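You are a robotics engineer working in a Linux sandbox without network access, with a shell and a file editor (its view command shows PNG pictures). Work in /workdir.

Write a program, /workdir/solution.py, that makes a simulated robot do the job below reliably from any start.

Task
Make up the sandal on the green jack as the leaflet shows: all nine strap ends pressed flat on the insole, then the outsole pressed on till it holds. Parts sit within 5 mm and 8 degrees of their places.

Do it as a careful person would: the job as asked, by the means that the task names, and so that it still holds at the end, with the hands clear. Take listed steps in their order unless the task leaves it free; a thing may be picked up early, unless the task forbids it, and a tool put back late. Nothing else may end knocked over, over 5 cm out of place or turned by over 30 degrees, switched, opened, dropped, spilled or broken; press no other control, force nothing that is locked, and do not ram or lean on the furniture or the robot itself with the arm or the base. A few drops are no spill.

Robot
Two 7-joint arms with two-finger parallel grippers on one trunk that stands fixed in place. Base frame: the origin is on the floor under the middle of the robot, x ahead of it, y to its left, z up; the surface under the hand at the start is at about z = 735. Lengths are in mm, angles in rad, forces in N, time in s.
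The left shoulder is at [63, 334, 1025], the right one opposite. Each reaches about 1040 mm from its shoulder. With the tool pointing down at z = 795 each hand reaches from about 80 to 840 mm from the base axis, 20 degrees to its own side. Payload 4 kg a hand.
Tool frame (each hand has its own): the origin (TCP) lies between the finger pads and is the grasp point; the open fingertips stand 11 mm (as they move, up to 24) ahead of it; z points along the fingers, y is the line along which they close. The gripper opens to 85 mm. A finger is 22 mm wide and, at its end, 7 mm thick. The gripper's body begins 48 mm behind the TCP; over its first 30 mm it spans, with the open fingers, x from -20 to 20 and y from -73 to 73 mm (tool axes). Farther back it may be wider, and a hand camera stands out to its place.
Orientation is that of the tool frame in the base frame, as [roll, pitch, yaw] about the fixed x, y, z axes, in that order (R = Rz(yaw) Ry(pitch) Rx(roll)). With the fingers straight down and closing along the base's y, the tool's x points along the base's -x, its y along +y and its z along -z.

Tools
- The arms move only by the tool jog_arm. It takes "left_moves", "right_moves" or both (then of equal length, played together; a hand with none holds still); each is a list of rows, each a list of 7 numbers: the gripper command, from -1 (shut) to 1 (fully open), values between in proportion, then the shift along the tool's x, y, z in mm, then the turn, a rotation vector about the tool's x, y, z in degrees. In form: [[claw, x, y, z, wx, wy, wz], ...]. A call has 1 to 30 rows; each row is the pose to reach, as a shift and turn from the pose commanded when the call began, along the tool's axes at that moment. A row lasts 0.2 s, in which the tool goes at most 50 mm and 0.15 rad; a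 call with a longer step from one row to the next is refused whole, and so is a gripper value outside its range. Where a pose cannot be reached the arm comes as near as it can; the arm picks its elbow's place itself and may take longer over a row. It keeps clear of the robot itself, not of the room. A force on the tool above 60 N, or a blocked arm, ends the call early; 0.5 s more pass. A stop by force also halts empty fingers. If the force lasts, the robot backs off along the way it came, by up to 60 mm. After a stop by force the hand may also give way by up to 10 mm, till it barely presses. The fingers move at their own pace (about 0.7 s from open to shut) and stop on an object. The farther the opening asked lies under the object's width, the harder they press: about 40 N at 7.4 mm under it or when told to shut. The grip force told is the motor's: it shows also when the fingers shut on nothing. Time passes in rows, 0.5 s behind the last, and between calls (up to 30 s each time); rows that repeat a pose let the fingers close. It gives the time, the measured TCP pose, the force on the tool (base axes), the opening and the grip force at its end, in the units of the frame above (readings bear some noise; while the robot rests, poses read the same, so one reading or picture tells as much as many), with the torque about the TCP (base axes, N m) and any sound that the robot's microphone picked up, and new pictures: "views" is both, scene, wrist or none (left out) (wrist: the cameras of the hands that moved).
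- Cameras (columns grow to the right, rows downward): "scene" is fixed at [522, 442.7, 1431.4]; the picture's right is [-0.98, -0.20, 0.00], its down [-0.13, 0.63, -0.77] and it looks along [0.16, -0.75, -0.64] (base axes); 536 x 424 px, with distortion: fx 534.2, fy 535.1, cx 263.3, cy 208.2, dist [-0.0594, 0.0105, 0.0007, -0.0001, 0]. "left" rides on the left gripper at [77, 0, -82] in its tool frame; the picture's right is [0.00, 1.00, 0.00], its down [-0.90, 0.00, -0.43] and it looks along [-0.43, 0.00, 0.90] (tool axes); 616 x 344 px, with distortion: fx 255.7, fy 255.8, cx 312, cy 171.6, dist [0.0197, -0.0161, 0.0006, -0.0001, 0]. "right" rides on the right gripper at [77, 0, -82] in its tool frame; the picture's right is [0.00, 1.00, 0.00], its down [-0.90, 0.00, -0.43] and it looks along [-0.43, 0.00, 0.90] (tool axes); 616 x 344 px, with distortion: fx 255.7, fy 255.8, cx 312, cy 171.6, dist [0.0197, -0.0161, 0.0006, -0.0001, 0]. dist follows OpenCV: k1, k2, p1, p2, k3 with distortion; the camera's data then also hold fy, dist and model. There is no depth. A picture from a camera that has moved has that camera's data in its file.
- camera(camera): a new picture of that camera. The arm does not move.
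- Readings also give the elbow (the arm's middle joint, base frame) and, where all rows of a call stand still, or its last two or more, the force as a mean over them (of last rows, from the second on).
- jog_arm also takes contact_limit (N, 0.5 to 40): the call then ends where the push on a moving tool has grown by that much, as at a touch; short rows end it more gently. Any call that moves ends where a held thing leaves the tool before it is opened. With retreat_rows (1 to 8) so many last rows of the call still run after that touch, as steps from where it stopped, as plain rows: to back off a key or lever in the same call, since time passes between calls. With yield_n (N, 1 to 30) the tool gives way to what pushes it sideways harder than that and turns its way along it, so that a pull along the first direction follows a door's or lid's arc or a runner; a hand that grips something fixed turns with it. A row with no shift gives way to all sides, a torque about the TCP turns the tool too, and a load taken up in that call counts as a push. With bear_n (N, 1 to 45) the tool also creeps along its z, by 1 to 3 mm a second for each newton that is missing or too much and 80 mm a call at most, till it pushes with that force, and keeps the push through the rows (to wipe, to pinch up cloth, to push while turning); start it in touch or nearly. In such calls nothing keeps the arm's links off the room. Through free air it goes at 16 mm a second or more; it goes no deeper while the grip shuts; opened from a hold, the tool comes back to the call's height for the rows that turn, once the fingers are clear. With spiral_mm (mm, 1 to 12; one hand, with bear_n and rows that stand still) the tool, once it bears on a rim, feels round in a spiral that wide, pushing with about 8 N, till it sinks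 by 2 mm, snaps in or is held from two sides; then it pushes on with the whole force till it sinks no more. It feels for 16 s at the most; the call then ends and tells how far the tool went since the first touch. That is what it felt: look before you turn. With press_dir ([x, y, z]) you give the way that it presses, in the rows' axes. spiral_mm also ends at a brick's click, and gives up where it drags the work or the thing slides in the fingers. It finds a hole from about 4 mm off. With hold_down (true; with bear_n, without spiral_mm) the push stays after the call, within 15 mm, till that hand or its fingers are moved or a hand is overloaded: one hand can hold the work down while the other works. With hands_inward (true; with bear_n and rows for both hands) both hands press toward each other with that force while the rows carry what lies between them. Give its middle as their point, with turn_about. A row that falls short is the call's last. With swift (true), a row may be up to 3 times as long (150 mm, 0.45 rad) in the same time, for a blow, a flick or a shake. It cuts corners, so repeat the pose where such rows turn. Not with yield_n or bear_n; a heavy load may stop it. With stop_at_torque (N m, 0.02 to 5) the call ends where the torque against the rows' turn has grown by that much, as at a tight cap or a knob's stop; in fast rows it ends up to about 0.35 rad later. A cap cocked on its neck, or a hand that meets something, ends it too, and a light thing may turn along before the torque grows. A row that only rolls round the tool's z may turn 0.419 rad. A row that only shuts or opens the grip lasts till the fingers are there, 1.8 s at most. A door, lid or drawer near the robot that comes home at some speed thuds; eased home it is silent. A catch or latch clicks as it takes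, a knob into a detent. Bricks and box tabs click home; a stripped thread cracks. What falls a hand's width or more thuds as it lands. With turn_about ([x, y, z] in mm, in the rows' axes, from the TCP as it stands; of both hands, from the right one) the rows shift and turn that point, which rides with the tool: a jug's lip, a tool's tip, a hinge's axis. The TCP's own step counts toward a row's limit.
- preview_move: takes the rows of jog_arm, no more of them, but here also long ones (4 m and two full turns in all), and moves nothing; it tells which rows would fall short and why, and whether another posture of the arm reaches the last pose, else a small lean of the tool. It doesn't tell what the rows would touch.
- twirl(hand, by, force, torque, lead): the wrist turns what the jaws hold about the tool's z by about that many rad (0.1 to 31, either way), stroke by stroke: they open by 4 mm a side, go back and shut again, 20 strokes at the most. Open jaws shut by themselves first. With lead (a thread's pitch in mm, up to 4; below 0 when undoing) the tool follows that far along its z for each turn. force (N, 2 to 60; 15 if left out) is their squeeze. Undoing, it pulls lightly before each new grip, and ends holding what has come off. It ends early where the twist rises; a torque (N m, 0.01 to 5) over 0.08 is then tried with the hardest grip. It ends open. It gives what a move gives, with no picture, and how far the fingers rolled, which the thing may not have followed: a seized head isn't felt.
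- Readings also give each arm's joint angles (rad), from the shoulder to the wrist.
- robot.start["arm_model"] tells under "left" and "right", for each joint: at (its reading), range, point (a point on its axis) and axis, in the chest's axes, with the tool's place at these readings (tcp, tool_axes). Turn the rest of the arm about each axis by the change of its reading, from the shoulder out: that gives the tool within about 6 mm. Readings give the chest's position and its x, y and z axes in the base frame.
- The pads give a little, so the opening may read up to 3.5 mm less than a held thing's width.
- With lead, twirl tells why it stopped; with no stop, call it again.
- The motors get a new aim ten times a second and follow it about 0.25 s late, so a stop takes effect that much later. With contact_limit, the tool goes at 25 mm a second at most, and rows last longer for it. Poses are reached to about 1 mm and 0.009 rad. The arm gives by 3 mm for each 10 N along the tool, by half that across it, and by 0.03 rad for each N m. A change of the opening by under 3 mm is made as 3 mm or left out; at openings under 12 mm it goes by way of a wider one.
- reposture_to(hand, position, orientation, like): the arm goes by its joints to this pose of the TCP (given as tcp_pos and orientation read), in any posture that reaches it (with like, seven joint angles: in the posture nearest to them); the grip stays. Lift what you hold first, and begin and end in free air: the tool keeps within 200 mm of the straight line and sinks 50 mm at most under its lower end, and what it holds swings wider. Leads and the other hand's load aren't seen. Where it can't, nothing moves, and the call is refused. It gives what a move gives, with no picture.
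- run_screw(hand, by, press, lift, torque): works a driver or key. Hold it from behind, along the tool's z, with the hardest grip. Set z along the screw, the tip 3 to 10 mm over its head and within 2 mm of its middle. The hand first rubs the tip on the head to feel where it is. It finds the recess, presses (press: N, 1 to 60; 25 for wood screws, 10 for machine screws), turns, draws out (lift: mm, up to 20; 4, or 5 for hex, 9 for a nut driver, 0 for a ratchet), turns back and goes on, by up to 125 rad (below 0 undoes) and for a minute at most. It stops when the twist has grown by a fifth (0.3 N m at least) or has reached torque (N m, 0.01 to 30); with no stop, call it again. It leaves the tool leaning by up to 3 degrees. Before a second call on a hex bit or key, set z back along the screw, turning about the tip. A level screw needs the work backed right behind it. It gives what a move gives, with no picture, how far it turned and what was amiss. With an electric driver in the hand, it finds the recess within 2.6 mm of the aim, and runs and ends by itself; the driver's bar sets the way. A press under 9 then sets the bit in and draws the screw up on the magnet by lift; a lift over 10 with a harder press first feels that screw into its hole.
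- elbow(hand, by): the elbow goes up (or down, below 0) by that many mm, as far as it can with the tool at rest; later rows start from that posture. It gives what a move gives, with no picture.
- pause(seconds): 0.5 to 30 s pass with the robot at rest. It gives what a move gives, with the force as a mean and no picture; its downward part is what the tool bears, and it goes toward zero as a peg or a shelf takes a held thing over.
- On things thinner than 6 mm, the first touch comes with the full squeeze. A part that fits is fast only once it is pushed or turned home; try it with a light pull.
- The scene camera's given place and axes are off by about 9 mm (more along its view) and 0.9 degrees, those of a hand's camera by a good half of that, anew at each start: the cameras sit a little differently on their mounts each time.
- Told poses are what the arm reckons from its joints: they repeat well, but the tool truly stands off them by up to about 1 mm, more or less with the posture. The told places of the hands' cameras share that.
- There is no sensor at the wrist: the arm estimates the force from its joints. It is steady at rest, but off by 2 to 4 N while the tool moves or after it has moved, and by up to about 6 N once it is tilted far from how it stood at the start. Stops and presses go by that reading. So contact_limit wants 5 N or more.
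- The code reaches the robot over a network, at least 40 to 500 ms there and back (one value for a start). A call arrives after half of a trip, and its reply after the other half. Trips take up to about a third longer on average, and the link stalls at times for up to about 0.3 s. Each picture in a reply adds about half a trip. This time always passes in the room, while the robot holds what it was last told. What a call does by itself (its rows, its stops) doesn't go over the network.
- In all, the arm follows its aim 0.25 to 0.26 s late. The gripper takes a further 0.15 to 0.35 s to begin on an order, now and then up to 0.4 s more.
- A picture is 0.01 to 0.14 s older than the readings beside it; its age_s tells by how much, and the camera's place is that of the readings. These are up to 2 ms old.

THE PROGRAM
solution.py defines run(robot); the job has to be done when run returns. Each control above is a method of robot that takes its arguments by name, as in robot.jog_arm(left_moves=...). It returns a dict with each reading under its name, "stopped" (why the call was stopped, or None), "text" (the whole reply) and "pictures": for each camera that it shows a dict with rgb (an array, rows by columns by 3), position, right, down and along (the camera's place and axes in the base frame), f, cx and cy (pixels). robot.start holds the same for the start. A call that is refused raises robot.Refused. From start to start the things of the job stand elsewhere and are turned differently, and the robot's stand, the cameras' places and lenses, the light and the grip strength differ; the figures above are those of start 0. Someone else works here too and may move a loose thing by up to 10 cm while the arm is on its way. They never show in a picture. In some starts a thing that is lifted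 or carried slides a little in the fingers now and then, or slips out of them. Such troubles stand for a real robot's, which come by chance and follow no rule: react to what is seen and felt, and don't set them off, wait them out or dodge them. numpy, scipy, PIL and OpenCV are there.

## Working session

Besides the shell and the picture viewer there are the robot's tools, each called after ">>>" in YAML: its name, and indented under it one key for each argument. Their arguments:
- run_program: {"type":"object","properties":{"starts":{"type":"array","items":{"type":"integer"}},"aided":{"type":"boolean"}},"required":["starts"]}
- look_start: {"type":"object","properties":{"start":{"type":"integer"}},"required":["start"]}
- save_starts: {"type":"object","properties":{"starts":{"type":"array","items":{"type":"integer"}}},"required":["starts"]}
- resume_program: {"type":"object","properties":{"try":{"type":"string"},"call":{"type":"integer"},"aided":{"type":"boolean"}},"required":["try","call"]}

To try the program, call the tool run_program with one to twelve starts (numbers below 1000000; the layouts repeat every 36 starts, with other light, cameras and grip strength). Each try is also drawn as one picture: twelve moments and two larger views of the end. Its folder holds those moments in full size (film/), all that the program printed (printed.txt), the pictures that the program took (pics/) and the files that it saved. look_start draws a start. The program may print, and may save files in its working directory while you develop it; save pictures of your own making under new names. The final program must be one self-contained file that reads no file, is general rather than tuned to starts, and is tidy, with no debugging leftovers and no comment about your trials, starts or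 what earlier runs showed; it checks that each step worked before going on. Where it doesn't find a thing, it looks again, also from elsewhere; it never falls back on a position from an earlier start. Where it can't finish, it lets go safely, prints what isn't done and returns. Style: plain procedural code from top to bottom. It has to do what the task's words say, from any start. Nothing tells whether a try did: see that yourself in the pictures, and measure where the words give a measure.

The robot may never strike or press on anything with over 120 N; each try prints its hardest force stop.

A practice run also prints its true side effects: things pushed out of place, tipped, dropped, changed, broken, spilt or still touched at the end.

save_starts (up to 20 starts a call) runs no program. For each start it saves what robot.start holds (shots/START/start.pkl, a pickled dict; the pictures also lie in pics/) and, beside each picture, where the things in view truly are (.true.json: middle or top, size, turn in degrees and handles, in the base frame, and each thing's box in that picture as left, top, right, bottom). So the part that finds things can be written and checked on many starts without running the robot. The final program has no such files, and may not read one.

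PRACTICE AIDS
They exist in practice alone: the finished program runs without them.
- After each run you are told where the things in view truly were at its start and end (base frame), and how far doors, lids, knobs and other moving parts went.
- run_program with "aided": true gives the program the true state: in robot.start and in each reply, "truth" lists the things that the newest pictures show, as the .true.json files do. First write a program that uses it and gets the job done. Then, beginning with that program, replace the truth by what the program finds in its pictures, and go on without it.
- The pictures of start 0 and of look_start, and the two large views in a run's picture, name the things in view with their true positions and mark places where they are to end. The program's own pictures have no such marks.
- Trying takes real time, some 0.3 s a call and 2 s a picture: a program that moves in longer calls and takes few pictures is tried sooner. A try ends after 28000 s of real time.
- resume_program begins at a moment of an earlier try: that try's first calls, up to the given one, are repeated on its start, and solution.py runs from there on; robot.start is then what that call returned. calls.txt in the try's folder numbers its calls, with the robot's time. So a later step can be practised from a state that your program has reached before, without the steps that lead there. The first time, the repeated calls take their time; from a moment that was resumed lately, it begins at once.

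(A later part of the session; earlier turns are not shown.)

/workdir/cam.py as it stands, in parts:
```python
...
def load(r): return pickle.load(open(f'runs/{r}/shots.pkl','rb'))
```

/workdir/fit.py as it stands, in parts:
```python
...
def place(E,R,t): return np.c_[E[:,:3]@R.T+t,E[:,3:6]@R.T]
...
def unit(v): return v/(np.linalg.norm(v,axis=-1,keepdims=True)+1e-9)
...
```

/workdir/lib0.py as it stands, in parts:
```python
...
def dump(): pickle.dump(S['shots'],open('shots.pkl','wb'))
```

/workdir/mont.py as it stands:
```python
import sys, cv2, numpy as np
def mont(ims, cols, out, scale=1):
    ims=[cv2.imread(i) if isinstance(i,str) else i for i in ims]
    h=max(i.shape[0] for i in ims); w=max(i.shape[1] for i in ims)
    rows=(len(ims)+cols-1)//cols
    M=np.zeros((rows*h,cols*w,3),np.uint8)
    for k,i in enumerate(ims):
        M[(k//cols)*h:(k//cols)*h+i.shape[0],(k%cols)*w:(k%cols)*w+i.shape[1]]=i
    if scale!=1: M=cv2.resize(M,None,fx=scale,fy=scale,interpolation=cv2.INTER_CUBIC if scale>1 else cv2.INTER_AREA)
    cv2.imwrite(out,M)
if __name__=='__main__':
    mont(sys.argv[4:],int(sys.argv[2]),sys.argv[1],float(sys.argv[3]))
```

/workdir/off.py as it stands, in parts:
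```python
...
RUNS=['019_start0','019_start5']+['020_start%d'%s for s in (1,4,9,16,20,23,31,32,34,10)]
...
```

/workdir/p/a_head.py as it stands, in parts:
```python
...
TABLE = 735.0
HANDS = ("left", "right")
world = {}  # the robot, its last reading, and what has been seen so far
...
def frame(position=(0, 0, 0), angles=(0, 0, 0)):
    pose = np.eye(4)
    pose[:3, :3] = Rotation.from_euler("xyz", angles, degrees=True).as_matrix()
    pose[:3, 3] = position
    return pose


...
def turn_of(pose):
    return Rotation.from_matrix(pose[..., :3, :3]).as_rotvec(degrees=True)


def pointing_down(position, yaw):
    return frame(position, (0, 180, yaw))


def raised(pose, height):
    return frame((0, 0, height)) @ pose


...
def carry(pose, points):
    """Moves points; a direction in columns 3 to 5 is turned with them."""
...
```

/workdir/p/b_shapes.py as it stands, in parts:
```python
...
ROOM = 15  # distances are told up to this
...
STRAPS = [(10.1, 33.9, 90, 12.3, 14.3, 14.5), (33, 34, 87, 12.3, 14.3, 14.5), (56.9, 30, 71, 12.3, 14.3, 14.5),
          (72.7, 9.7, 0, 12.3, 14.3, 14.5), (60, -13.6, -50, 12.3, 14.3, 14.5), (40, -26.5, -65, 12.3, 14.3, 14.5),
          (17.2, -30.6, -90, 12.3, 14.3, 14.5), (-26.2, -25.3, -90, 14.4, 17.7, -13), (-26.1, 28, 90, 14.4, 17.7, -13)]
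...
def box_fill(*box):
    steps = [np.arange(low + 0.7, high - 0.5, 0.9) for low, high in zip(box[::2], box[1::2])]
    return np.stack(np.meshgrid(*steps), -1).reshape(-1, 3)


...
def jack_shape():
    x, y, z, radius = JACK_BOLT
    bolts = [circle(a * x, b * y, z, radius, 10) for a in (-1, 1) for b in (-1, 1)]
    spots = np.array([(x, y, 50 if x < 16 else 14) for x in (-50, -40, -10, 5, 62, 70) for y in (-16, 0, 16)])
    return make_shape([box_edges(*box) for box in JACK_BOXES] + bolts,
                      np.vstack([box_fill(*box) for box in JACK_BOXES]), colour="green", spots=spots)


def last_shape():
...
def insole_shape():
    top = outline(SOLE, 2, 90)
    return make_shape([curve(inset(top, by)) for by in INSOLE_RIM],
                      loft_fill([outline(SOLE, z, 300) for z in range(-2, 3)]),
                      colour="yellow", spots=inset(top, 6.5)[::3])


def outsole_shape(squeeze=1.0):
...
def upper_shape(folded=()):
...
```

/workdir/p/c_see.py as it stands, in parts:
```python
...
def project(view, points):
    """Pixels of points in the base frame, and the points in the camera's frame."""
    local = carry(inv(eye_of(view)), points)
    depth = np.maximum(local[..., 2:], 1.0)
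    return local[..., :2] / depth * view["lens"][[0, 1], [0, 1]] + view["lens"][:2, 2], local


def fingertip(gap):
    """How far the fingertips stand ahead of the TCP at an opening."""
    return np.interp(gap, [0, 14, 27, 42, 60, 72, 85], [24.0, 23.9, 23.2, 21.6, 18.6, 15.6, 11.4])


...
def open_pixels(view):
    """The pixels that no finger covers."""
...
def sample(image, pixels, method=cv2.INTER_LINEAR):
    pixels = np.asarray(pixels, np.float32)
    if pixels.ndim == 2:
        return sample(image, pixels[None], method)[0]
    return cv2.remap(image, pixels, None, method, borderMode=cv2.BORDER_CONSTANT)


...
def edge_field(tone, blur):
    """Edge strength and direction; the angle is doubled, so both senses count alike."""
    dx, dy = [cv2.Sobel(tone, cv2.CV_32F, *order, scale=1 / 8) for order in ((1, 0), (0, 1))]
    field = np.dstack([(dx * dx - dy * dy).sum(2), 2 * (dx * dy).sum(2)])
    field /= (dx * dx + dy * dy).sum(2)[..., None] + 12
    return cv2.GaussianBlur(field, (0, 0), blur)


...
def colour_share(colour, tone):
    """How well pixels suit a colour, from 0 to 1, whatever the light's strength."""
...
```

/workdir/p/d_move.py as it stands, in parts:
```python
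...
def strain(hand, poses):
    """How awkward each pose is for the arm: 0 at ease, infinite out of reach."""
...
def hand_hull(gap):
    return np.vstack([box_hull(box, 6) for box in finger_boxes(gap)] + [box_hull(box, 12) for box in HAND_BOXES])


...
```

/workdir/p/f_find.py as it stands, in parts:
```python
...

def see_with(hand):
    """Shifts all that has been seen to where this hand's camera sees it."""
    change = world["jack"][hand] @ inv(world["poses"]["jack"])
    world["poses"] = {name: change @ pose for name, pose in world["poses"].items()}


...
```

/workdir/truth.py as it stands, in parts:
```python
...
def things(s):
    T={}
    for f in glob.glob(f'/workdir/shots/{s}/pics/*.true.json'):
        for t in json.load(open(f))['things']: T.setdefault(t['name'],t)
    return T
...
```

View /workdir/v/a.png

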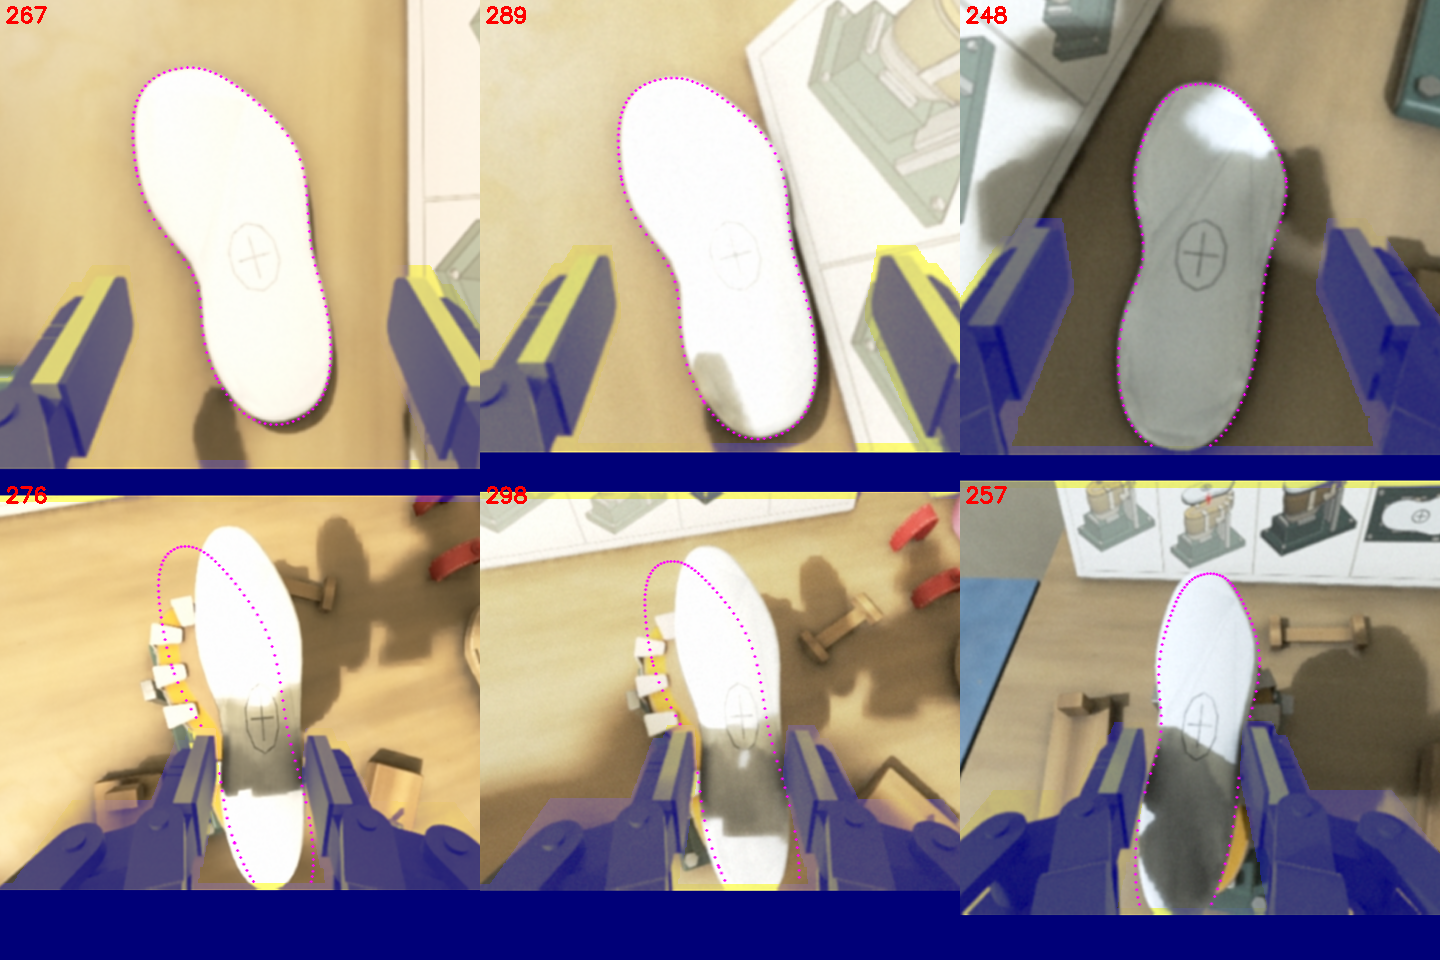

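```bash
cd /workdir && for s in 0 4 9 20 31 34; do echo == $s; sed '/FOLDED/,$d' runs/025_start$s/log.txt | grep -v "calibrate\|search\|presser\|grasp\|lay True\|measure upper 0.[4-9]\|measure last 0.[6-9]\|measure insole 0.[7-9]" | sed 's/the force on the tool changed by as much as was.*sound: None//; s/\[125.*//; s/rel \[[^]]*\]//' | cut -c1-130; done
```

```text
== 0
60 149s grip upper right True score 0.62 gap 14.0
65 160s held True 0.51 gap 14.0  err [-0.2  0.6 -0.4 -0.   0.8  0. ] tilt 0
68 163s held True 0.51 gap 14.0  err [-0.4  0.3 -0.3 -0.7  0.4 -0.2] tilt 1
71 166s    place/lay right stop: row 6 (right hand):  F [-2.1, 2.5, 1.2] at [629.5, -247.8, 850.0] gap 14.0
80 185s PLACED upper u[ 6.3 -1.6 85.2  0.2] 
93 210s grip last right True score 0.50 gap 45.6
97 215s held True 0.54 gap 45.6  err [-0.2 -1.2 -1.2 -0.  -0.7 -0.4] tilt 2
100 219s held True 0.48 gap 45.6  err [-0.1 -0.6 -1.1 -0.1  0.5  0.4] tilt 2
105 224s    place/lay right stop: row 6 (right hand):  F [0.7, 0.7, 1.8] at [610.9, -207.8, 849.0] gap 45.6
114 241s PLACED last u[ 6.2 -0.9 85.1 -1.8] l[ 4.6  1.1 82.7 -0.9] 
127 268s grip insole right True score 0.62 gap 43.2
131 276s held True 0.66 gap 43.2  err [-0.6 -1.  -1.3 -0.1  0.8 -0. ] tilt 1
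133 277s held True 0.67 gap 43.2  err [-0.1 -0.6 -1.5  0.2 -0.  -0. ] tilt 1
138 283s    place/lay right stop: row 6 (right hand):  F [0.3, 0.6, 1.6] at [612.4, -208.1, 869.9] gap 43.2
146 298s PLACED insole u[ 6.2 -0.9 85.1 -1.8] l[ 4.6  1.1 82.7 -0.9] i[  5.7   0.2 115.7  -0.9] 
206 396s fold 2 -1.5 True
211 404s fold 3 -1.5 True
== 4
60 147s grip upper left True score 0.56 gap 13.9
64 152s held True 0.55 gap 13.9  err [-1.  -0.9 -0.4 -0.2  0.5 -0.3] tilt 0
67 155s held True 0.57 gap 13.9  err [-0.8 -1.  -0.4 -0.2  0.6  0.1] tilt 0
71 160s    place/lay left stop: row 6 (left hand):  F [-1.0, -0.5, 0.7] at [645.0, -92.4, 855.1] gap 13.9
80 176s PLACED upper u[ 7.6 -1.7 85.1  0.3] 
93 204s grip last right True score 0.50 gap 45.5
97 209s held True 0.50 gap 45.5  err [ 0.6 -0.8 -0.9  0.1 -1.   1. ] tilt 1
100 213s held True 0.53 gap 45.5  err [-0.1 -0.6 -0.9 -0.1  0.4  0.4] tilt 2
103 216s    place/lay right stop: row 6 (right hand):  F [0.3, -0.9, 0.2] at [622.9, -123.5, 850.8] gap 45.5
112 231s PLACED last u[ 6.6 -1.  85.1 -0.9] l[ 4.6  2.  81.7 -0.3] 
125 259s grip insole right True score 0.71 gap 43.6
129 265s held True 0.62 gap 43.6  err [ 0.  -0.7 -1.4  0.6 -0.1 -0.2] tilt 1
131 266s held True 0.61 gap 43.6  err [-0.3 -1.2 -0.9  0.5 -0.3 -0.3] tilt 0
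135 270s    place/lay right stop: row 6 (right hand):  F [-0.6, -0.9, 1.2] at [622.3, -122.7, 868.3] gap 43.6
150 298s grip insole right True score 0.66 gap 43.6
151 298s held True 0.68 gap 43.6  err [-0.6 -0.1 -1.1  0.1 -0.   0.4] tilt 0
157 307s slid
163 315s PLACED insole u[ 6.6 -1.  85.1 -0.7] l[ 4.6  2.  82.7 -0.3] i[  6.6   0.9 115.7  -1.3] 
223 411s fold 2 -1.5 True
228 419s fold 3 -1.5 True
233 427s fold 4 -1.5 True
== 9
60 154s grip upper left True score 0.49 gap 14.1
64 163s held True 0.60 gap 14.1  err [ 0.6 -0.2 -0.8  0.1  0.1  0.2] tilt 2
67 166s held True 0.60 gap 14.1  err [ 0.5 -0.  -1.3  0.5  0.1  0.4] tilt 0
72 172s    place/lay left stop: row 6 (left hand):  F [-0.3, -0.2, 2.1] at [593.3, -185.3, 851.0] gap 14.1
81 188s PLACED upper u[ 6.4 -3.1 85.1 -0.8] [119.5, 125.0, 125.0, 125.0, 125.0, 125.0, 125.0, 125.0, 125.0]
95 215s grip last right True score 0.54 gap 45.2
99 220s held True 0.58 gap 45.2  err [ 0.4 -0.8 -0.8  0.1 -1.5 -0.4] tilt 2
102 223s held True 0.61 gap 45.2  err [ 0.1 -0.7 -1.  -0.1 -0.  -0.1] tilt 2
106 227s    place/lay right stop: row 6 (right hand):  F [1.0, -2.0, -1.7] at [574.9, -222.0, 851.1] gap 45.2
115 242s PLACED last u[ 7.1 -1.1 85.1 -0.8] l[ 5.7  1.6 82.7 -0.2] [119.5, 125.0, 125.0, 125.0, 125.0, 125.0, 125.0, 125.0, 125.0]
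128 267s grip insole right True score 0.72 gap 43.5
132 276s held True 0.65 gap 43.5  err [-0.4 -0.2 -1.9  0.7  0.4 -0.5] tilt 2
134 277s held True 0.70 gap 43.5  err [-0.6 -0.5 -1.9  1.   0.2 -0.5] tilt 1
138 281s    place/lay right stop: row 6 (right hand):  F [-0.1, 0.1, 1.4] at [575.4, -222.7, 864.9] gap 43.5
146 295s PLACED insole u[ 7.1 -1.1 85.1 -0.8] l[ 5.7  1.6 82.7 -0.2] i[  6.4  -0.6 115.7  -0.2] [119.5, 125.0, 125.0, 125.0, 125.0
== 20
58 136s grip upper right True score 0.54 gap 14.0
62 141s held True 0.51 gap 14.0  err [-0.2  0.2  0.4  0.6  0.2  0.2] tilt 0
65 144s held True 0.50 gap 14.0  err [-0.5  0.3  0.3  0.6  0.6  0.2] tilt 1
68 147s    place/lay right stop: row 7 (right hand):  F [-0.6, -0.1, 2.7] at [611.2, -341.7, 851.3] gap 14.0
77 164s PLACED upper u[ 7.5 -2.1 85.1 -0.8] 
90 184s grip last right True score 0.42 gap 45.2
94 188s held True 0.57 gap 45.2  err [-0.3 -0.2 -0.6 -0.1 -1.6  0.3] tilt 0
97 191s held True 0.54 gap 45.2  err [ 0.6 -0.6 -0.5  0.4  0.2  0.6] tilt 2
101 195s    place/lay right stop: row 6 (right hand):  F [-0.2, 1.5, 2.1] at [594.2, -300.5, 851.6] gap 45.2
110 209s PLACED last u[ 7.5 -2.2 85.1 -0.4] l[ 5.5 -0.2 82.7 -0.7] 
123 234s grip insole right True score 0.45 gap 43.2
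127 241s held True 0.65 gap 43.2  err [-0.7  0.4 -0.2 -0.6  0.5  0.1] tilt 1
129 242s held True 0.65 gap 43.2  err [-0.9  0.  -1.2 -0.3 -0.1  0.3] tilt 1
134 247s    place/lay right stop: row 6 (right hand):  F [-0.9, 1.6, 0.2] at [596.2, -301.7, 868.4] gap 43.2
142 261s PLACED insole u[ 7.5 -2.2 85.1 -0.4] l[ 5.5 -0.2 82.7 -0.7] i[  6.5  -0.1 115.7   0.3] 
== 31
59 154s grip upper right True score 0.51 gap 14.0
63 159s held True 0.48 gap 14.0  err [-0.7  0.5  0.2  0.3  0.5  0.5] tilt 3
66 163s held True 0.46 gap 14.0  err [-0.7  0.9  0.3  0.1  0.6  0.4] tilt 1
70 167s    place/lay right stop: row 6 (right hand):  F [-0.5, 1.4, 0.1] at [604.6, -245.1, 850.6] gap 14.0
79 186s PLACED upper u[ 7.1 -3.3 85.1 -0.5] 
90 211s grip last right True score 0.45 gap 45.3
94 216s held True 0.47 gap 45.3  err [ 1.4 -0.5  1.   0.4  2.2  0.4] tilt 5
97 220s held True 0.53 gap 45.3  err [-0.3  0.2 -0.8 -0.1 -0.2  0.3] tilt 3
101 224s    place/lay right stop: row 6 (right hand):  F [-1.1, -1.6, 1.2] at [583.3, -203.7, 851.3] gap 45.3
110 241s PLACED last u[ 7.7 -2.7 85.1  0.3] l[ 6.8  0.1 82.7 -0.2] 
123 269s grip insole right True score 0.62 gap 43.2
127 277s held True 0.64 gap 43.2  err [-0.6  0.4 -1.3  0.1  0.8  0.6] tilt 1
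129 280s held True 0.66 gap 43.2  err [-0.2  0.5 -1.1  0.4 -0.3  0.6] tilt 1
132 283s    place/lay right stop: row 6 (right hand):  F [0.8, -0.7, 0.5] at [583.1, -203.1, 867.0] gap 43.2
140 298s PLACED insole u[ 7.7 -2.7 85.1  0.3] l[ 6.8  0.1 82.7 -0.2] i[  6.8   0.1 115.7  -0.2] 
200 398s fold 1 -1.5 True
205 406s fold 2 -1.5 True
210 414s fold 3 -1.5 True
215 422s fold 4 -1.5 True
== 34
60 145s grip upper right True score 0.44 gap 14.1
64 150s held True 0.47 gap 14.1  err [ 0.4  0.5 -0.2 -0.1  0.6  0.3] tilt 0
67 153s held True 0.48 gap 14.1  err [ 0.2  0.6 -0.2 -0.   0.7  0.4] tilt 1
70 156s    place/lay right stop: row 6 (right hand):  F [0.5, -0.8, 0.2] at [634.0, -274.9, 851.2] gap 14.1
79 174s PLACED upper u[ 6.8 -2.8 85.1 -0.4] 
92 200s grip last right True score 0.44 gap 45.6
96 205s held True 0.52 gap 45.6  err [ 1.3  0.1  0.2  0.1 -3.8  0.3] tilt 1
99 209s held True 0.50 gap 45.6  err [-0.3 -0.3 -1.2 -0.1  1.  -0.1] tilt 4
103 213s    place/lay right stop: row 7 (right hand):  F [0.0, 1.6, -0.4] at [619.1, -233.7, 852.2] gap 45.6
112 228s measure last 0.59  err [ 0.5 -0.  -0.9  0.2 -0.4 -0.4] tilt 0
112 228s measure last 0.59  err [ 0.4 -0.  -0.8  0.2 -0.4 -0.3] tilt 0
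112 228s PLACED last u[ 6.6 -2.6 85.1  0.3] l[ 4.5 -0.  82.7 -0.2] 
125 254s grip insole right True score 0.67 gap 43.7
129 261s held True 0.68 gap 43.7  err [ 0.   0.1 -2.   0.9  0.6  0.2] tilt 2
131 262s held True 0.67 gap 43.7  err [-0.   0.6 -1.8  0.6  0.3  0.1] tilt 1
134 265s    place/lay right stop: row 6 (right hand):  F [0.3, 1.7, 1.2] at [619.4, -235.6, 865.9] gap 43.7
142 279s PLACED insole u[ 6.2 -2.3 85.1 -0.7] l[ 4.5 -0.  81.7 -1.2] i[  6.5   0.3 115.7  -0.2] 
202 373s fold 2 -1.5 True
207 380s fold 3 -1.5 True
```

```bash
cd /workdir && export OMP_NUM_THREADS=1 OPENBLAS_NUM_THREADS=1 && cp -r p p_025 && cat > p/e_plan.py <<'E'
# ---------------------------------------------------------------------------- planning
# A grasp tells the tool's pose in a part's frame as it is taken, and as it is held once the
# pads have turned the part straight; also the opening on the way in, and how awkward it is.

ORDER = ("upper", "last", "insole", "outsole")
SEATS = {"upper": frame((6.9, -2.0, 84.4)), "last": frame((5.8, 0, 81.5)),
         "insole": frame((5.8, 0, 115.2)), "outsole": frame((5.8, 0, 125.5))}  # on the jack
PIN = (-25, 0, 0)
# Width between the pads, opening on the way in, and opening to let go.
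JAWS = {"upper": (14.2, 25, 25), "last": (45.9, 64, 56), "insole": (43.5, 60, 54), "outsole": (39, 74, 74)}


def flattened(pose):
    return frame((*pose[:2, 3], 0), (0, 0, np.degrees(np.arctan2(pose[1, 0], pose[0, 0]))))


def seat_of(name):
    """Where a part belongs. The insole turns with the upper about the pin, and the outsole
    goes where the insole is."""
    jack = world["poses"]["jack"]
    if name == "insole":
        yaw = np.clip(turn_of(inv(jack) @ world["poses"]["upper"])[2], -4, 4)
        return jack @ frame(PIN, (0, 0, yaw)) @ inv(frame(PIN)) @ SEATS[name]
    if name == "outsole":
        return raised(flattened(world["poses"]["insole"]), (jack @ SEATS[name])[2, 3])
    return jack @ SEATS[name]


def side_grasp(x, z, width, angles, flip):
    """The tool across a part's width; the pads' lowest corners stand beside x, at z on average."""
    roll, pitch, yaw = angles
    pose = frame(angles=(roll, 0, yaw)) @ frame(angles=(0, pitch, 0)) @ pointing_down((0, 0, 0), 180 + flip)
    pad = carry(pose, box_fill(-11, 11, -0.7, 0.7, fingertip(width) - 12, fingertip(width) + 0.7))
    low = pad[pad[:, 2] < pad[:, 2].min() + 6]
    return frame((x - low[:, 0].mean(), -1.5 - low[:, 1].mean(), z - low[:, 2].min())) @ pose


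def grasps(name):
    width, opening, _ = JAWS[name]
    if name == "upper":  # by the two edges of a heel strap
        for (strap, side), tilt, flip in product(zip(STRAPS[7:], (-1, 1)), range(0, 81, 10), (0, 180)):
            pose = frame((*strap[:2], 18), (-tilt * side, 0, 0)) @ pointing_down((0, 0, 17), 90 * side + flip)
            yield dict(taken=pose, held=pose, opening=opening, cost=abs(tilt - 30) / 20 + flip / 120)
        return
    rolls, yaws = ([0], [0]) if name == "last" else (range(-6, 7, 3), range(-30, 31, 6))
    for roll, pitch, yaw, flip in product(rolls, range(-50, 41, 10), yaws, (0, 180)):
        x, z = {"last": (-48, 13 - 0.08 * abs(pitch)),
                "insole": (-48, -3.2 - 0.38 * abs(roll) - 0.04 * abs(pitch)),
                "outsole": (-22, -5.5 + 0.35 * abs(roll))}[name]
        cost = (roll / 2.5) ** 2 + ((pitch + 10) / 25) ** 2 + (yaw / 11) ** 2 + flip / 120
        # An insole that lies on a wider thing is taken by the very tips.
        depths = [(z, 0), (-1.3, 6)] if name == "insole" and roll == 0 and abs(pitch) < 25 else [(z, 0)]
        for z, extra in depths:
            taken, held = [side_grasp(x, z, width, (roll, pitch, turn), flip) for turn in (yaw, np.clip(yaw, -6, 6))]
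            yield dict(taken=taken, held=held, opening=min(85, opening + 0.45 * abs(yaw)), cost=cost + extra)


def drawn_off(pose, distance):
    """The tool's pose drawn off what is between its jaws, as nearly upward as the jaws allow."""
    return frame(distance * unit((0, 0, 1) - pose[2, 1] * pose[:3, 1])) @ pose


def clearance(points, things):
    least = ROOM
    for shape, pose in things:
        cells = (carry(inv(pose), points) + 0.5 - shape["corner"]).astype(int)
        least = min(least, shape["distance"].ravel()[np.ravel_multi_index(cells.T, shape["grid"].shape, mode="clip")].min())
    return least


def things_but(*names):
    """The jack and the parts that have been seen, as (shape, pose)."""
    return [(world["shapes"][name], pose) for name, pose in world["poses"].items() if name not in names]


def risk(name, place, grasp, opening):
    """How near the hand comes to other things as it takes or leaves a part at a place."""
    hull = hand_hull(opening)
    points = np.vstack([carry(drawn_off(place @ grasp, back), hull) for back in (0, 12, 25, 45)])
    room = min(clearance(points, things_but(name)), 2 + clearance(points, [(world["shapes"][name], place)]))
    lowest = min(points[:, 2].min(), carry(place @ grasp, hand_hull(JAWS[name][0]))[:, 2].min() + 1.5)
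    if room < 2 or lowest < TABLE + 0.5:
        return np.inf
    # Behind the parts there may be a leaflet on its stand.
    beyond = (points[:, 0] - 0.35 * (points[:, 2] - TABLE)).max() - max(830, place[0, 3] + 45)
    return (max(0, 7 - room) / 2.5) ** 2 + max(0, beyond / 8) ** 2


def choose_grasp(name, seat, favoured=None):
    """The hand and the grasp that bring a part from where it is to a seat with most ease.
    Grasps like those that have failed count as harder."""
    pose, ways, options = world["poses"][name], world["grasps"][name], []
    taken, held = [np.array([way[key] for way in ways]) for key in ("taken", "held")]
    costs = np.array([way["cost"] for way in ways])
    for failed in world["failed"][name]:
        costs += 3 * np.exp(-norm(turn_of(inv(failed) @ taken), axis=1) / 20)
    stations = np.stack([pose @ taken, raised(pose, 45) @ taken, seat @ held, raised(seat, 60) @ held], 1)
    for hand in HANDS:
        options += [(cost - 2 * (hand == favoured), hand, k) for k, cost in enumerate(costs + strain(hand, stations).max(1))]
    best = (np.inf, None, None)
    for cost, hand, k in sorted(options):
        if cost >= best[0]:
            break
        cost += risk(name, pose, taken[k], ways[k]["opening"])
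        if cost < best[0]:
            cost += risk(name, seat, held[k], JAWS[name][2])
        if cost < best[0]:
            best = (cost, hand, ways[k])
    return best[1:]


def hand_for(name):
    return choose_grasp(name, world["poses"]["jack"] @ SEATS[name])[0] or HANDS[int(world["poses"][name][1, 3] < -50)]


E
cat > plantest.py <<'E'
import glob,pickle,time,sys,json,os
for f in sorted(glob.glob('/workdir/p/[a-e]_*.py')): exec(compile(open(f).read(),f,'exec'))
np.set_printoptions(precision=1,suppress=True,linewidth=170)
ORD='first second third fourth fifth sixth seventh eighth ninth'.split()
def six(M): return np.r_[M[:3,3],Rotation.from_matrix(M[:3,:3]).as_euler('xyz',degrees=True)]
world['shapes']=dict(jack=jack_shape(),upper=upper_shape(),last=last_shape(),insole=insole_shape(),outsole=outsole_shape())
t=time.time(); world['grasps']={n:list(grasps(n)) for n in ORDER}; world['failed']={n:[] for n in ORDER}
NAMES=dict(upper='moulded upper',last='drilled last',insole='cemented insole',outsole='filled outsole')
def true_pose(T,n):
    t=T[NAMES[n]]; M=frame(t['centre'],(0,0,t['yaw']))
    if n=='upper' and t['tilt']:
        A=[(0,0,0)];B=[t['centre']]
        for o,s in zip(ORD,STRAPS):
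            if o+' strap end' in T: A.append((s[0],s[1],34.5)); B.append(T[o+' strap end']['pivot'])
        if len(A)<3: return None
        A,B=np.array(A),np.array(B); M[:3,:3]=Rotation.align_vectors(B-B.mean(0),A-A.mean(0))[0].as_matrix(); M[:3,3]=B.mean(0)-M[:3,:3]@A.mean(0)
    return M
UP=[upper_shape(),upper_shape(STRAPS)]
def desc(g):
    G=g['taken']; return 'roll %.0f pitch %.0f yaw %.0f flip %d cost %.1f'%(np.degrees(np.arcsin(G[2,1])),np.degrees(np.arctan(G[2,0]/G[2,2])),np.degrees(np.arctan(-G[0,1]/(G[1,1]+1e-9))),G[0,0]<0,g['cost'])
def layouts():
    L={}
    for r in ['019_start0','019_start5']+['020_start%d'%s for s in (1,4,9,16,20,23,31,32,34,10)]:
        T=pickle.load(open(f'runs/{r}/shots.pkl','rb'))[-1]; J=pickle.load(open(f'runs/{r}/cal.pkl','rb'))[1]['right']
        L[int(r.split('start')[1])]=dict(jack=J,**{n:true_pose(T,n) for n in ORDER})
    return L
st=pickle.load(open('shots/0/start.pkl','rb')); world['arm']=st['arm_model']; world['chest']=np.array(st['chest position'])
if not os.path.exists('layouts.pkl'): pickle.dump(layouts(),open('layouts.pkl','wb'))
L=pickle.load(open('layouts.pkl','rb'))
if __name__=='__main__':
    print('grasps',time.time()-t)
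    for s in map(int,sys.argv[1:]) if sys.argv[1:] else sorted(L):
        world['poses']=dict(L[s]); J=L[s]['jack']
        for n in ORDER:
            world['shapes']['upper']=UP[n=='outsole']
            if n.endswith('sole'):
                t=time.time(); P=world['poses'][n]; S=J@SEATS[n]; h,g=choose_grasp(n,S); t=time.time()-t
                print(s,n,six(P)[[0,1,5]],h,'' if h is None else (desc(g),strain(h,[P@g['taken'],S@g['held']]),'risk %.1f t %.1f'%(risk(n,P,g['taken'],g['opening']),t)))
            world['poses'][n]=J@SEATS[n]
E
python plantest.py
```

```text
grasps 0.9844896793365479
0 insole [ 759. -328. -123.] right ('roll 0 pitch 10 yaw -0 flip 0 cost 0.6', array([0., 0.]), 'risk 0.0 t 0.8')
0 outsole [ 824. -131.  102.] right ('roll 3 pitch -40 yaw -24 flip 0 cost 7.6', array([0.8, 0. ]), 'risk 1.1 t 0.5')
1 insole [ 793. -228.  -89.] right ('roll -3 pitch 10 yaw -0 flip 0 cost 2.1', array([2., 0.]), 'risk 0.0 t 0.9')
1 outsole [782.  -6. -88.] left ('roll -0 pitch -40 yaw 6 flip 0 cost 1.7', array([0., 0.]), 'risk 0.0 t 0.7')
4 insole [ 753. -289.  -68.] right ('roll 0 pitch 0 yaw -0 flip 0 cost 0.2', array([0., 0.]), 'risk 0.0 t 1.0')
4 outsole [821. -36. 105.] right ('roll 3 pitch -30 yaw -30 flip 0 cost 9.5', array([2.2, 0. ]), 'risk 3.3 t 0.6')
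5 insole [ 681. -358.  -67.] right ('roll 0 pitch 0 yaw -0 flip 0 cost 0.2', array([0., 0.]), 'risk 0.0 t 1.1')
5 outsole [ 770. -103.  -86.] left ('roll -0 pitch -40 yaw 6 flip 0 cost 1.7', array([0., 0.]), 'risk 0.0 t 0.7')
9 insole [ 782. -316.  -89.] right ('roll -3 pitch 0 yaw -0 flip 0 cost 1.6', array([0.1, 0. ]), 'risk 0.0 t 0.8')
9 outsole [ 745. -134.  -73.] right ('roll -0 pitch -10 yaw 6 flip 0 cost 0.3', array([0.4, 0. ]), 'risk 0.0 t 0.8')
10 insole [ 790. -203.  -94.] right ('roll -3 pitch 10 yaw -0 flip 0 cost 2.1', array([2.1, 0. ]), 'risk 0.0 t 0.8')
10 outsole [696.  -8. 101.] right ('roll -0 pitch -10 yaw -0 flip 0 cost 0.0', array([0., 0.]), 'risk 0.0 t 0.9')
16 insole [ 770. -109.  -71.] right ('roll -3 pitch 20 yaw -6 flip 0 cost 3.2', array([1.6, 0. ]), 'risk 0.5 t 1.7')
16 outsole [774.  69. -80.] left ('roll -0 pitch -20 yaw -0 flip 0 cost 0.2', array([0., 0.]), 'risk 0.0 t 0.7')
20 insole [ 794. -368. -100.] right ('roll -3 pitch 20 yaw -0 flip 0 cost 2.9', array([0.5, 0. ]), 'risk 0.0 t 0.7')
20 outsole [ 688. -447.   78.] right ('roll -0 pitch -10 yaw -0 flip 0 cost 0.0', array([0., 0.]), 'risk 0.0 t 0.8')
23 insole [ 816. -235.  -88.] right ('roll -3 pitch 20 yaw -12 flip 0 cost 4.1', array([1.5, 0. ]), 'risk 0.0 t 0.7')
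23 outsole [749.  11. -81.] left ('roll -0 pitch -30 yaw -0 flip 0 cost 0.6', array([0., 0.]), 'risk 0.0 t 0.7')
31 insole [ 747. -349.  -91.] right ('roll 0 pitch 0 yaw -0 flip 0 cost 0.2', array([0., 0.]), 'risk 0.0 t 0.9')
31 outsole [ 788. -130.  104.] right ('roll 3 pitch 20 yaw 18 flip 0 cost 5.6', array([0.9, 0. ]), 'risk 0.1 t 0.6')
32 insole [921. -35. -67.] None 
32 outsole [804. 253. -58.] left ('roll -0 pitch -20 yaw -0 flip 0 cost 0.2', array([0., 0.]), 'risk 0.0 t 0.5')
34 insole [ 804. -341.  -95.] right ('roll -3 pitch 20 yaw -12 flip 0 cost 4.1', array([0., 0.]), 'risk 0.0 t 0.7')
34 outsole [ 830. -133.  -85.] left ('roll -0 pitch -50 yaw 18 flip 0 cost 5.2', array([0.1, 0. ]), 'risk 0.0 t 0.5')
```

```bash
cd /workdir && export OMP_NUM_THREADS=1 OPENBLAS_NUM_THREADS=1 && cat > ed.py <<'E'
def sub(f,a,b):
    f='/workdir/'+f
    s=open(f).read(); assert s.count(a)==1,(f,a,s.count(a)); open(f,'w').write(s.replace(a,b))
E
python - <<'E'
from ed import sub
sub('p/e_plan.py','''        cost = (roll / 2.5) ** 2 + ((pitch + 10) / 25) ** 2 + (yaw / 11) ** 2 + flip / 120
        # An insole that lies on a wider thing is taken by the very tips.
        depths = [(z, 0), (-1.3, 6)] if name == "insole" and roll == 0 and abs(pitch) < 25 else [(z, 0)]
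        for z, extra in depths:
            taken, held = [side_grasp(x, z, width, (roll, pitch, turn), flip) for turn in (yaw, np.clip(yaw, -6, 6))]
            yield dict(taken=taken, held=held, opening=min(85, opening + 0.45 * abs(yaw)), cost=cost + extra)
''','''        taken, held = [side_grasp(x, z, width, (roll, pitch, turn), flip) for turn in (yaw, np.clip(yaw, -6, 6))]
        yield dict(taken=taken, held=held, opening=min(85, opening + 0.45 * abs(yaw)),
                   cost=(roll / 3) ** 2 + ((pitch + 10) / 25) ** 2 + (yaw / 11) ** 2 + flip / 120)
''')
sub('p/e_plan.py','''    lowest = min(points[:, 2].min(), carry(place @ grasp, hand_hull(JAWS[name][0]))[:, 2].min() + 1.5)
    if room < 2 or lowest < TABLE + 0.5:''','''    if room < 2.5 or points[:, 2].min() < TABLE - 1:''')
sub('p/f_find.py','''def see_with(hand):''','''def bare_place(views):
    """The plainest patch of table top that is in easy reach and away from the other things."""
    points = np.stack(np.meshgrid(np.arange(340, 860, 3), np.arange(-480, 380, 3), [TABLE]), -1)[:, :, 0]
    clutter, votes = 0.3, 0.3
    for view in views:
        pixels = project(view, points)[0]
        tone = sample(view["tone"], pixels)
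        free = cv2.erode(sample(open_pixels(view), pixels, cv2.INTER_NEAREST), np.ones((5, 5), np.uint8))
        clutter = clutter + free * (norm(edge_field(tone, 0.5), axis=2) + 1 - colour_share("wood", tone))
        votes = votes + free
    cost = cv2.blur((clutter / votes) ** 2, (70, 44)) ** 0.5 + abs(points[..., 0] - 600) / 2000
    for pose in world["poses"].values():
        cost += np.maximum(0, 1 - norm(points[..., :2] - pose[:2, 3], axis=2) / 180)
    return frame(points.reshape(-1, 3)[cost.argmin()])


def see_with(hand):''')
E
cat > t3.py <<'E'
from off import *
for f in sorted(glob.glob('/workdir/p/[d-f]_*.py')): exec(compile(open(f).read(),f,'exec'))
ims=[]
for r in RUNS:
    V,T=load(r); S=[v for v in V if v['tag'].startswith('s')]
    world['poses']=dict(jack=world['jack']['right'],**{n:true_pose(T,n) for n in ORDER})
    P=bare_place(S)
    pts=np.stack(np.meshgrid(np.arange(300,1000,2.),np.arange(400,-540,-2.),[TABLE]),-1)[:,:,0]; a=0;w=1e-3
    for v in S:
        px,l=project(v,pts); f=sample(open_pixels(v),px,cv2.INTER_NEAREST)*unit(l)[...,2]**30; a=a+sample(v['tone'],px)*f[...,None]; w=w*1+f
    im=np.clip((a/(w-1e-3+1e-9)[...,None]/12)**2,0,255).astype(np.uint8)[:,:,::-1].copy()
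    c=(int((P[0,3]-300)/2),int((400-P[1,3])/2)); cv2.rectangle(im,(c[0]-36,c[1]-15),(c[0]+36,c[1]+15),(255,0,255),2); cv2.putText(im,r[9:],(5,22),0,.7,(0,0,255),2); ims.append(im)
mont(ims,4,'v/a.png',.9)
E
python t3.py
```

```text
(no output)
```

View /workdir/v/a.png

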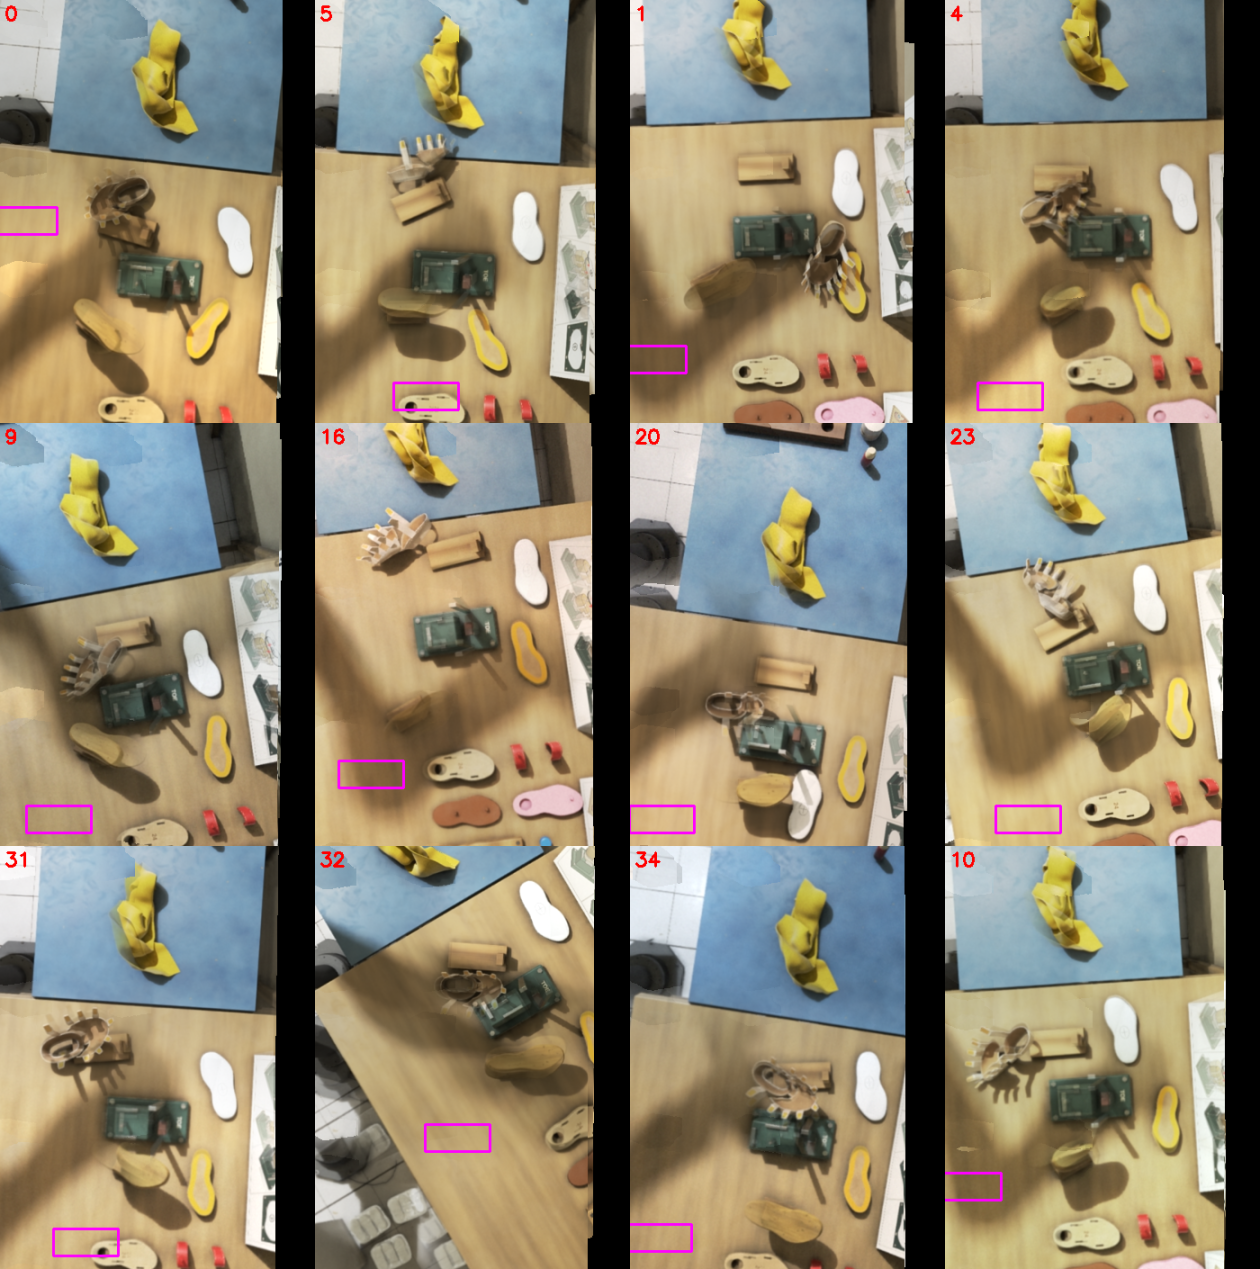

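```bash
cd /workdir && export OMP_NUM_THREADS=1 OPENBLAS_NUM_THREADS=1 && python - <<'E'
from ed import sub
sub('p/f_find.py','''    cost = cv2.blur((clutter / votes) ** 2, (70, 44)) ** 0.5 + abs(points[..., 0] - 600) / 2000
''','''    cost = cv2.blur((clutter / votes) ** 4, (70, 44)) ** 0.25 + norm(points[..., :2] - (550, 0), axis=2) / 3000
''')
sub('p/f_find.py','np.arange(340, 860, 3), np.arange(-480, 380, 3)','np.arange(330, 860, 3), np.arange(-480, 380, 3)')
E
cat >> t3.py <<'E'
E
sed -i 's/    c=(int/    [cv2.line(im,*[(int((p[0]-300)\/2),int((400-p[1])\/2)) for p in carry(world["poses"]["jack"],[(215,-300,0),(215,300,0)])],(0,0,255),1)]; c=(int/' t3.py; python t3.py
```

```text
(no output)
```

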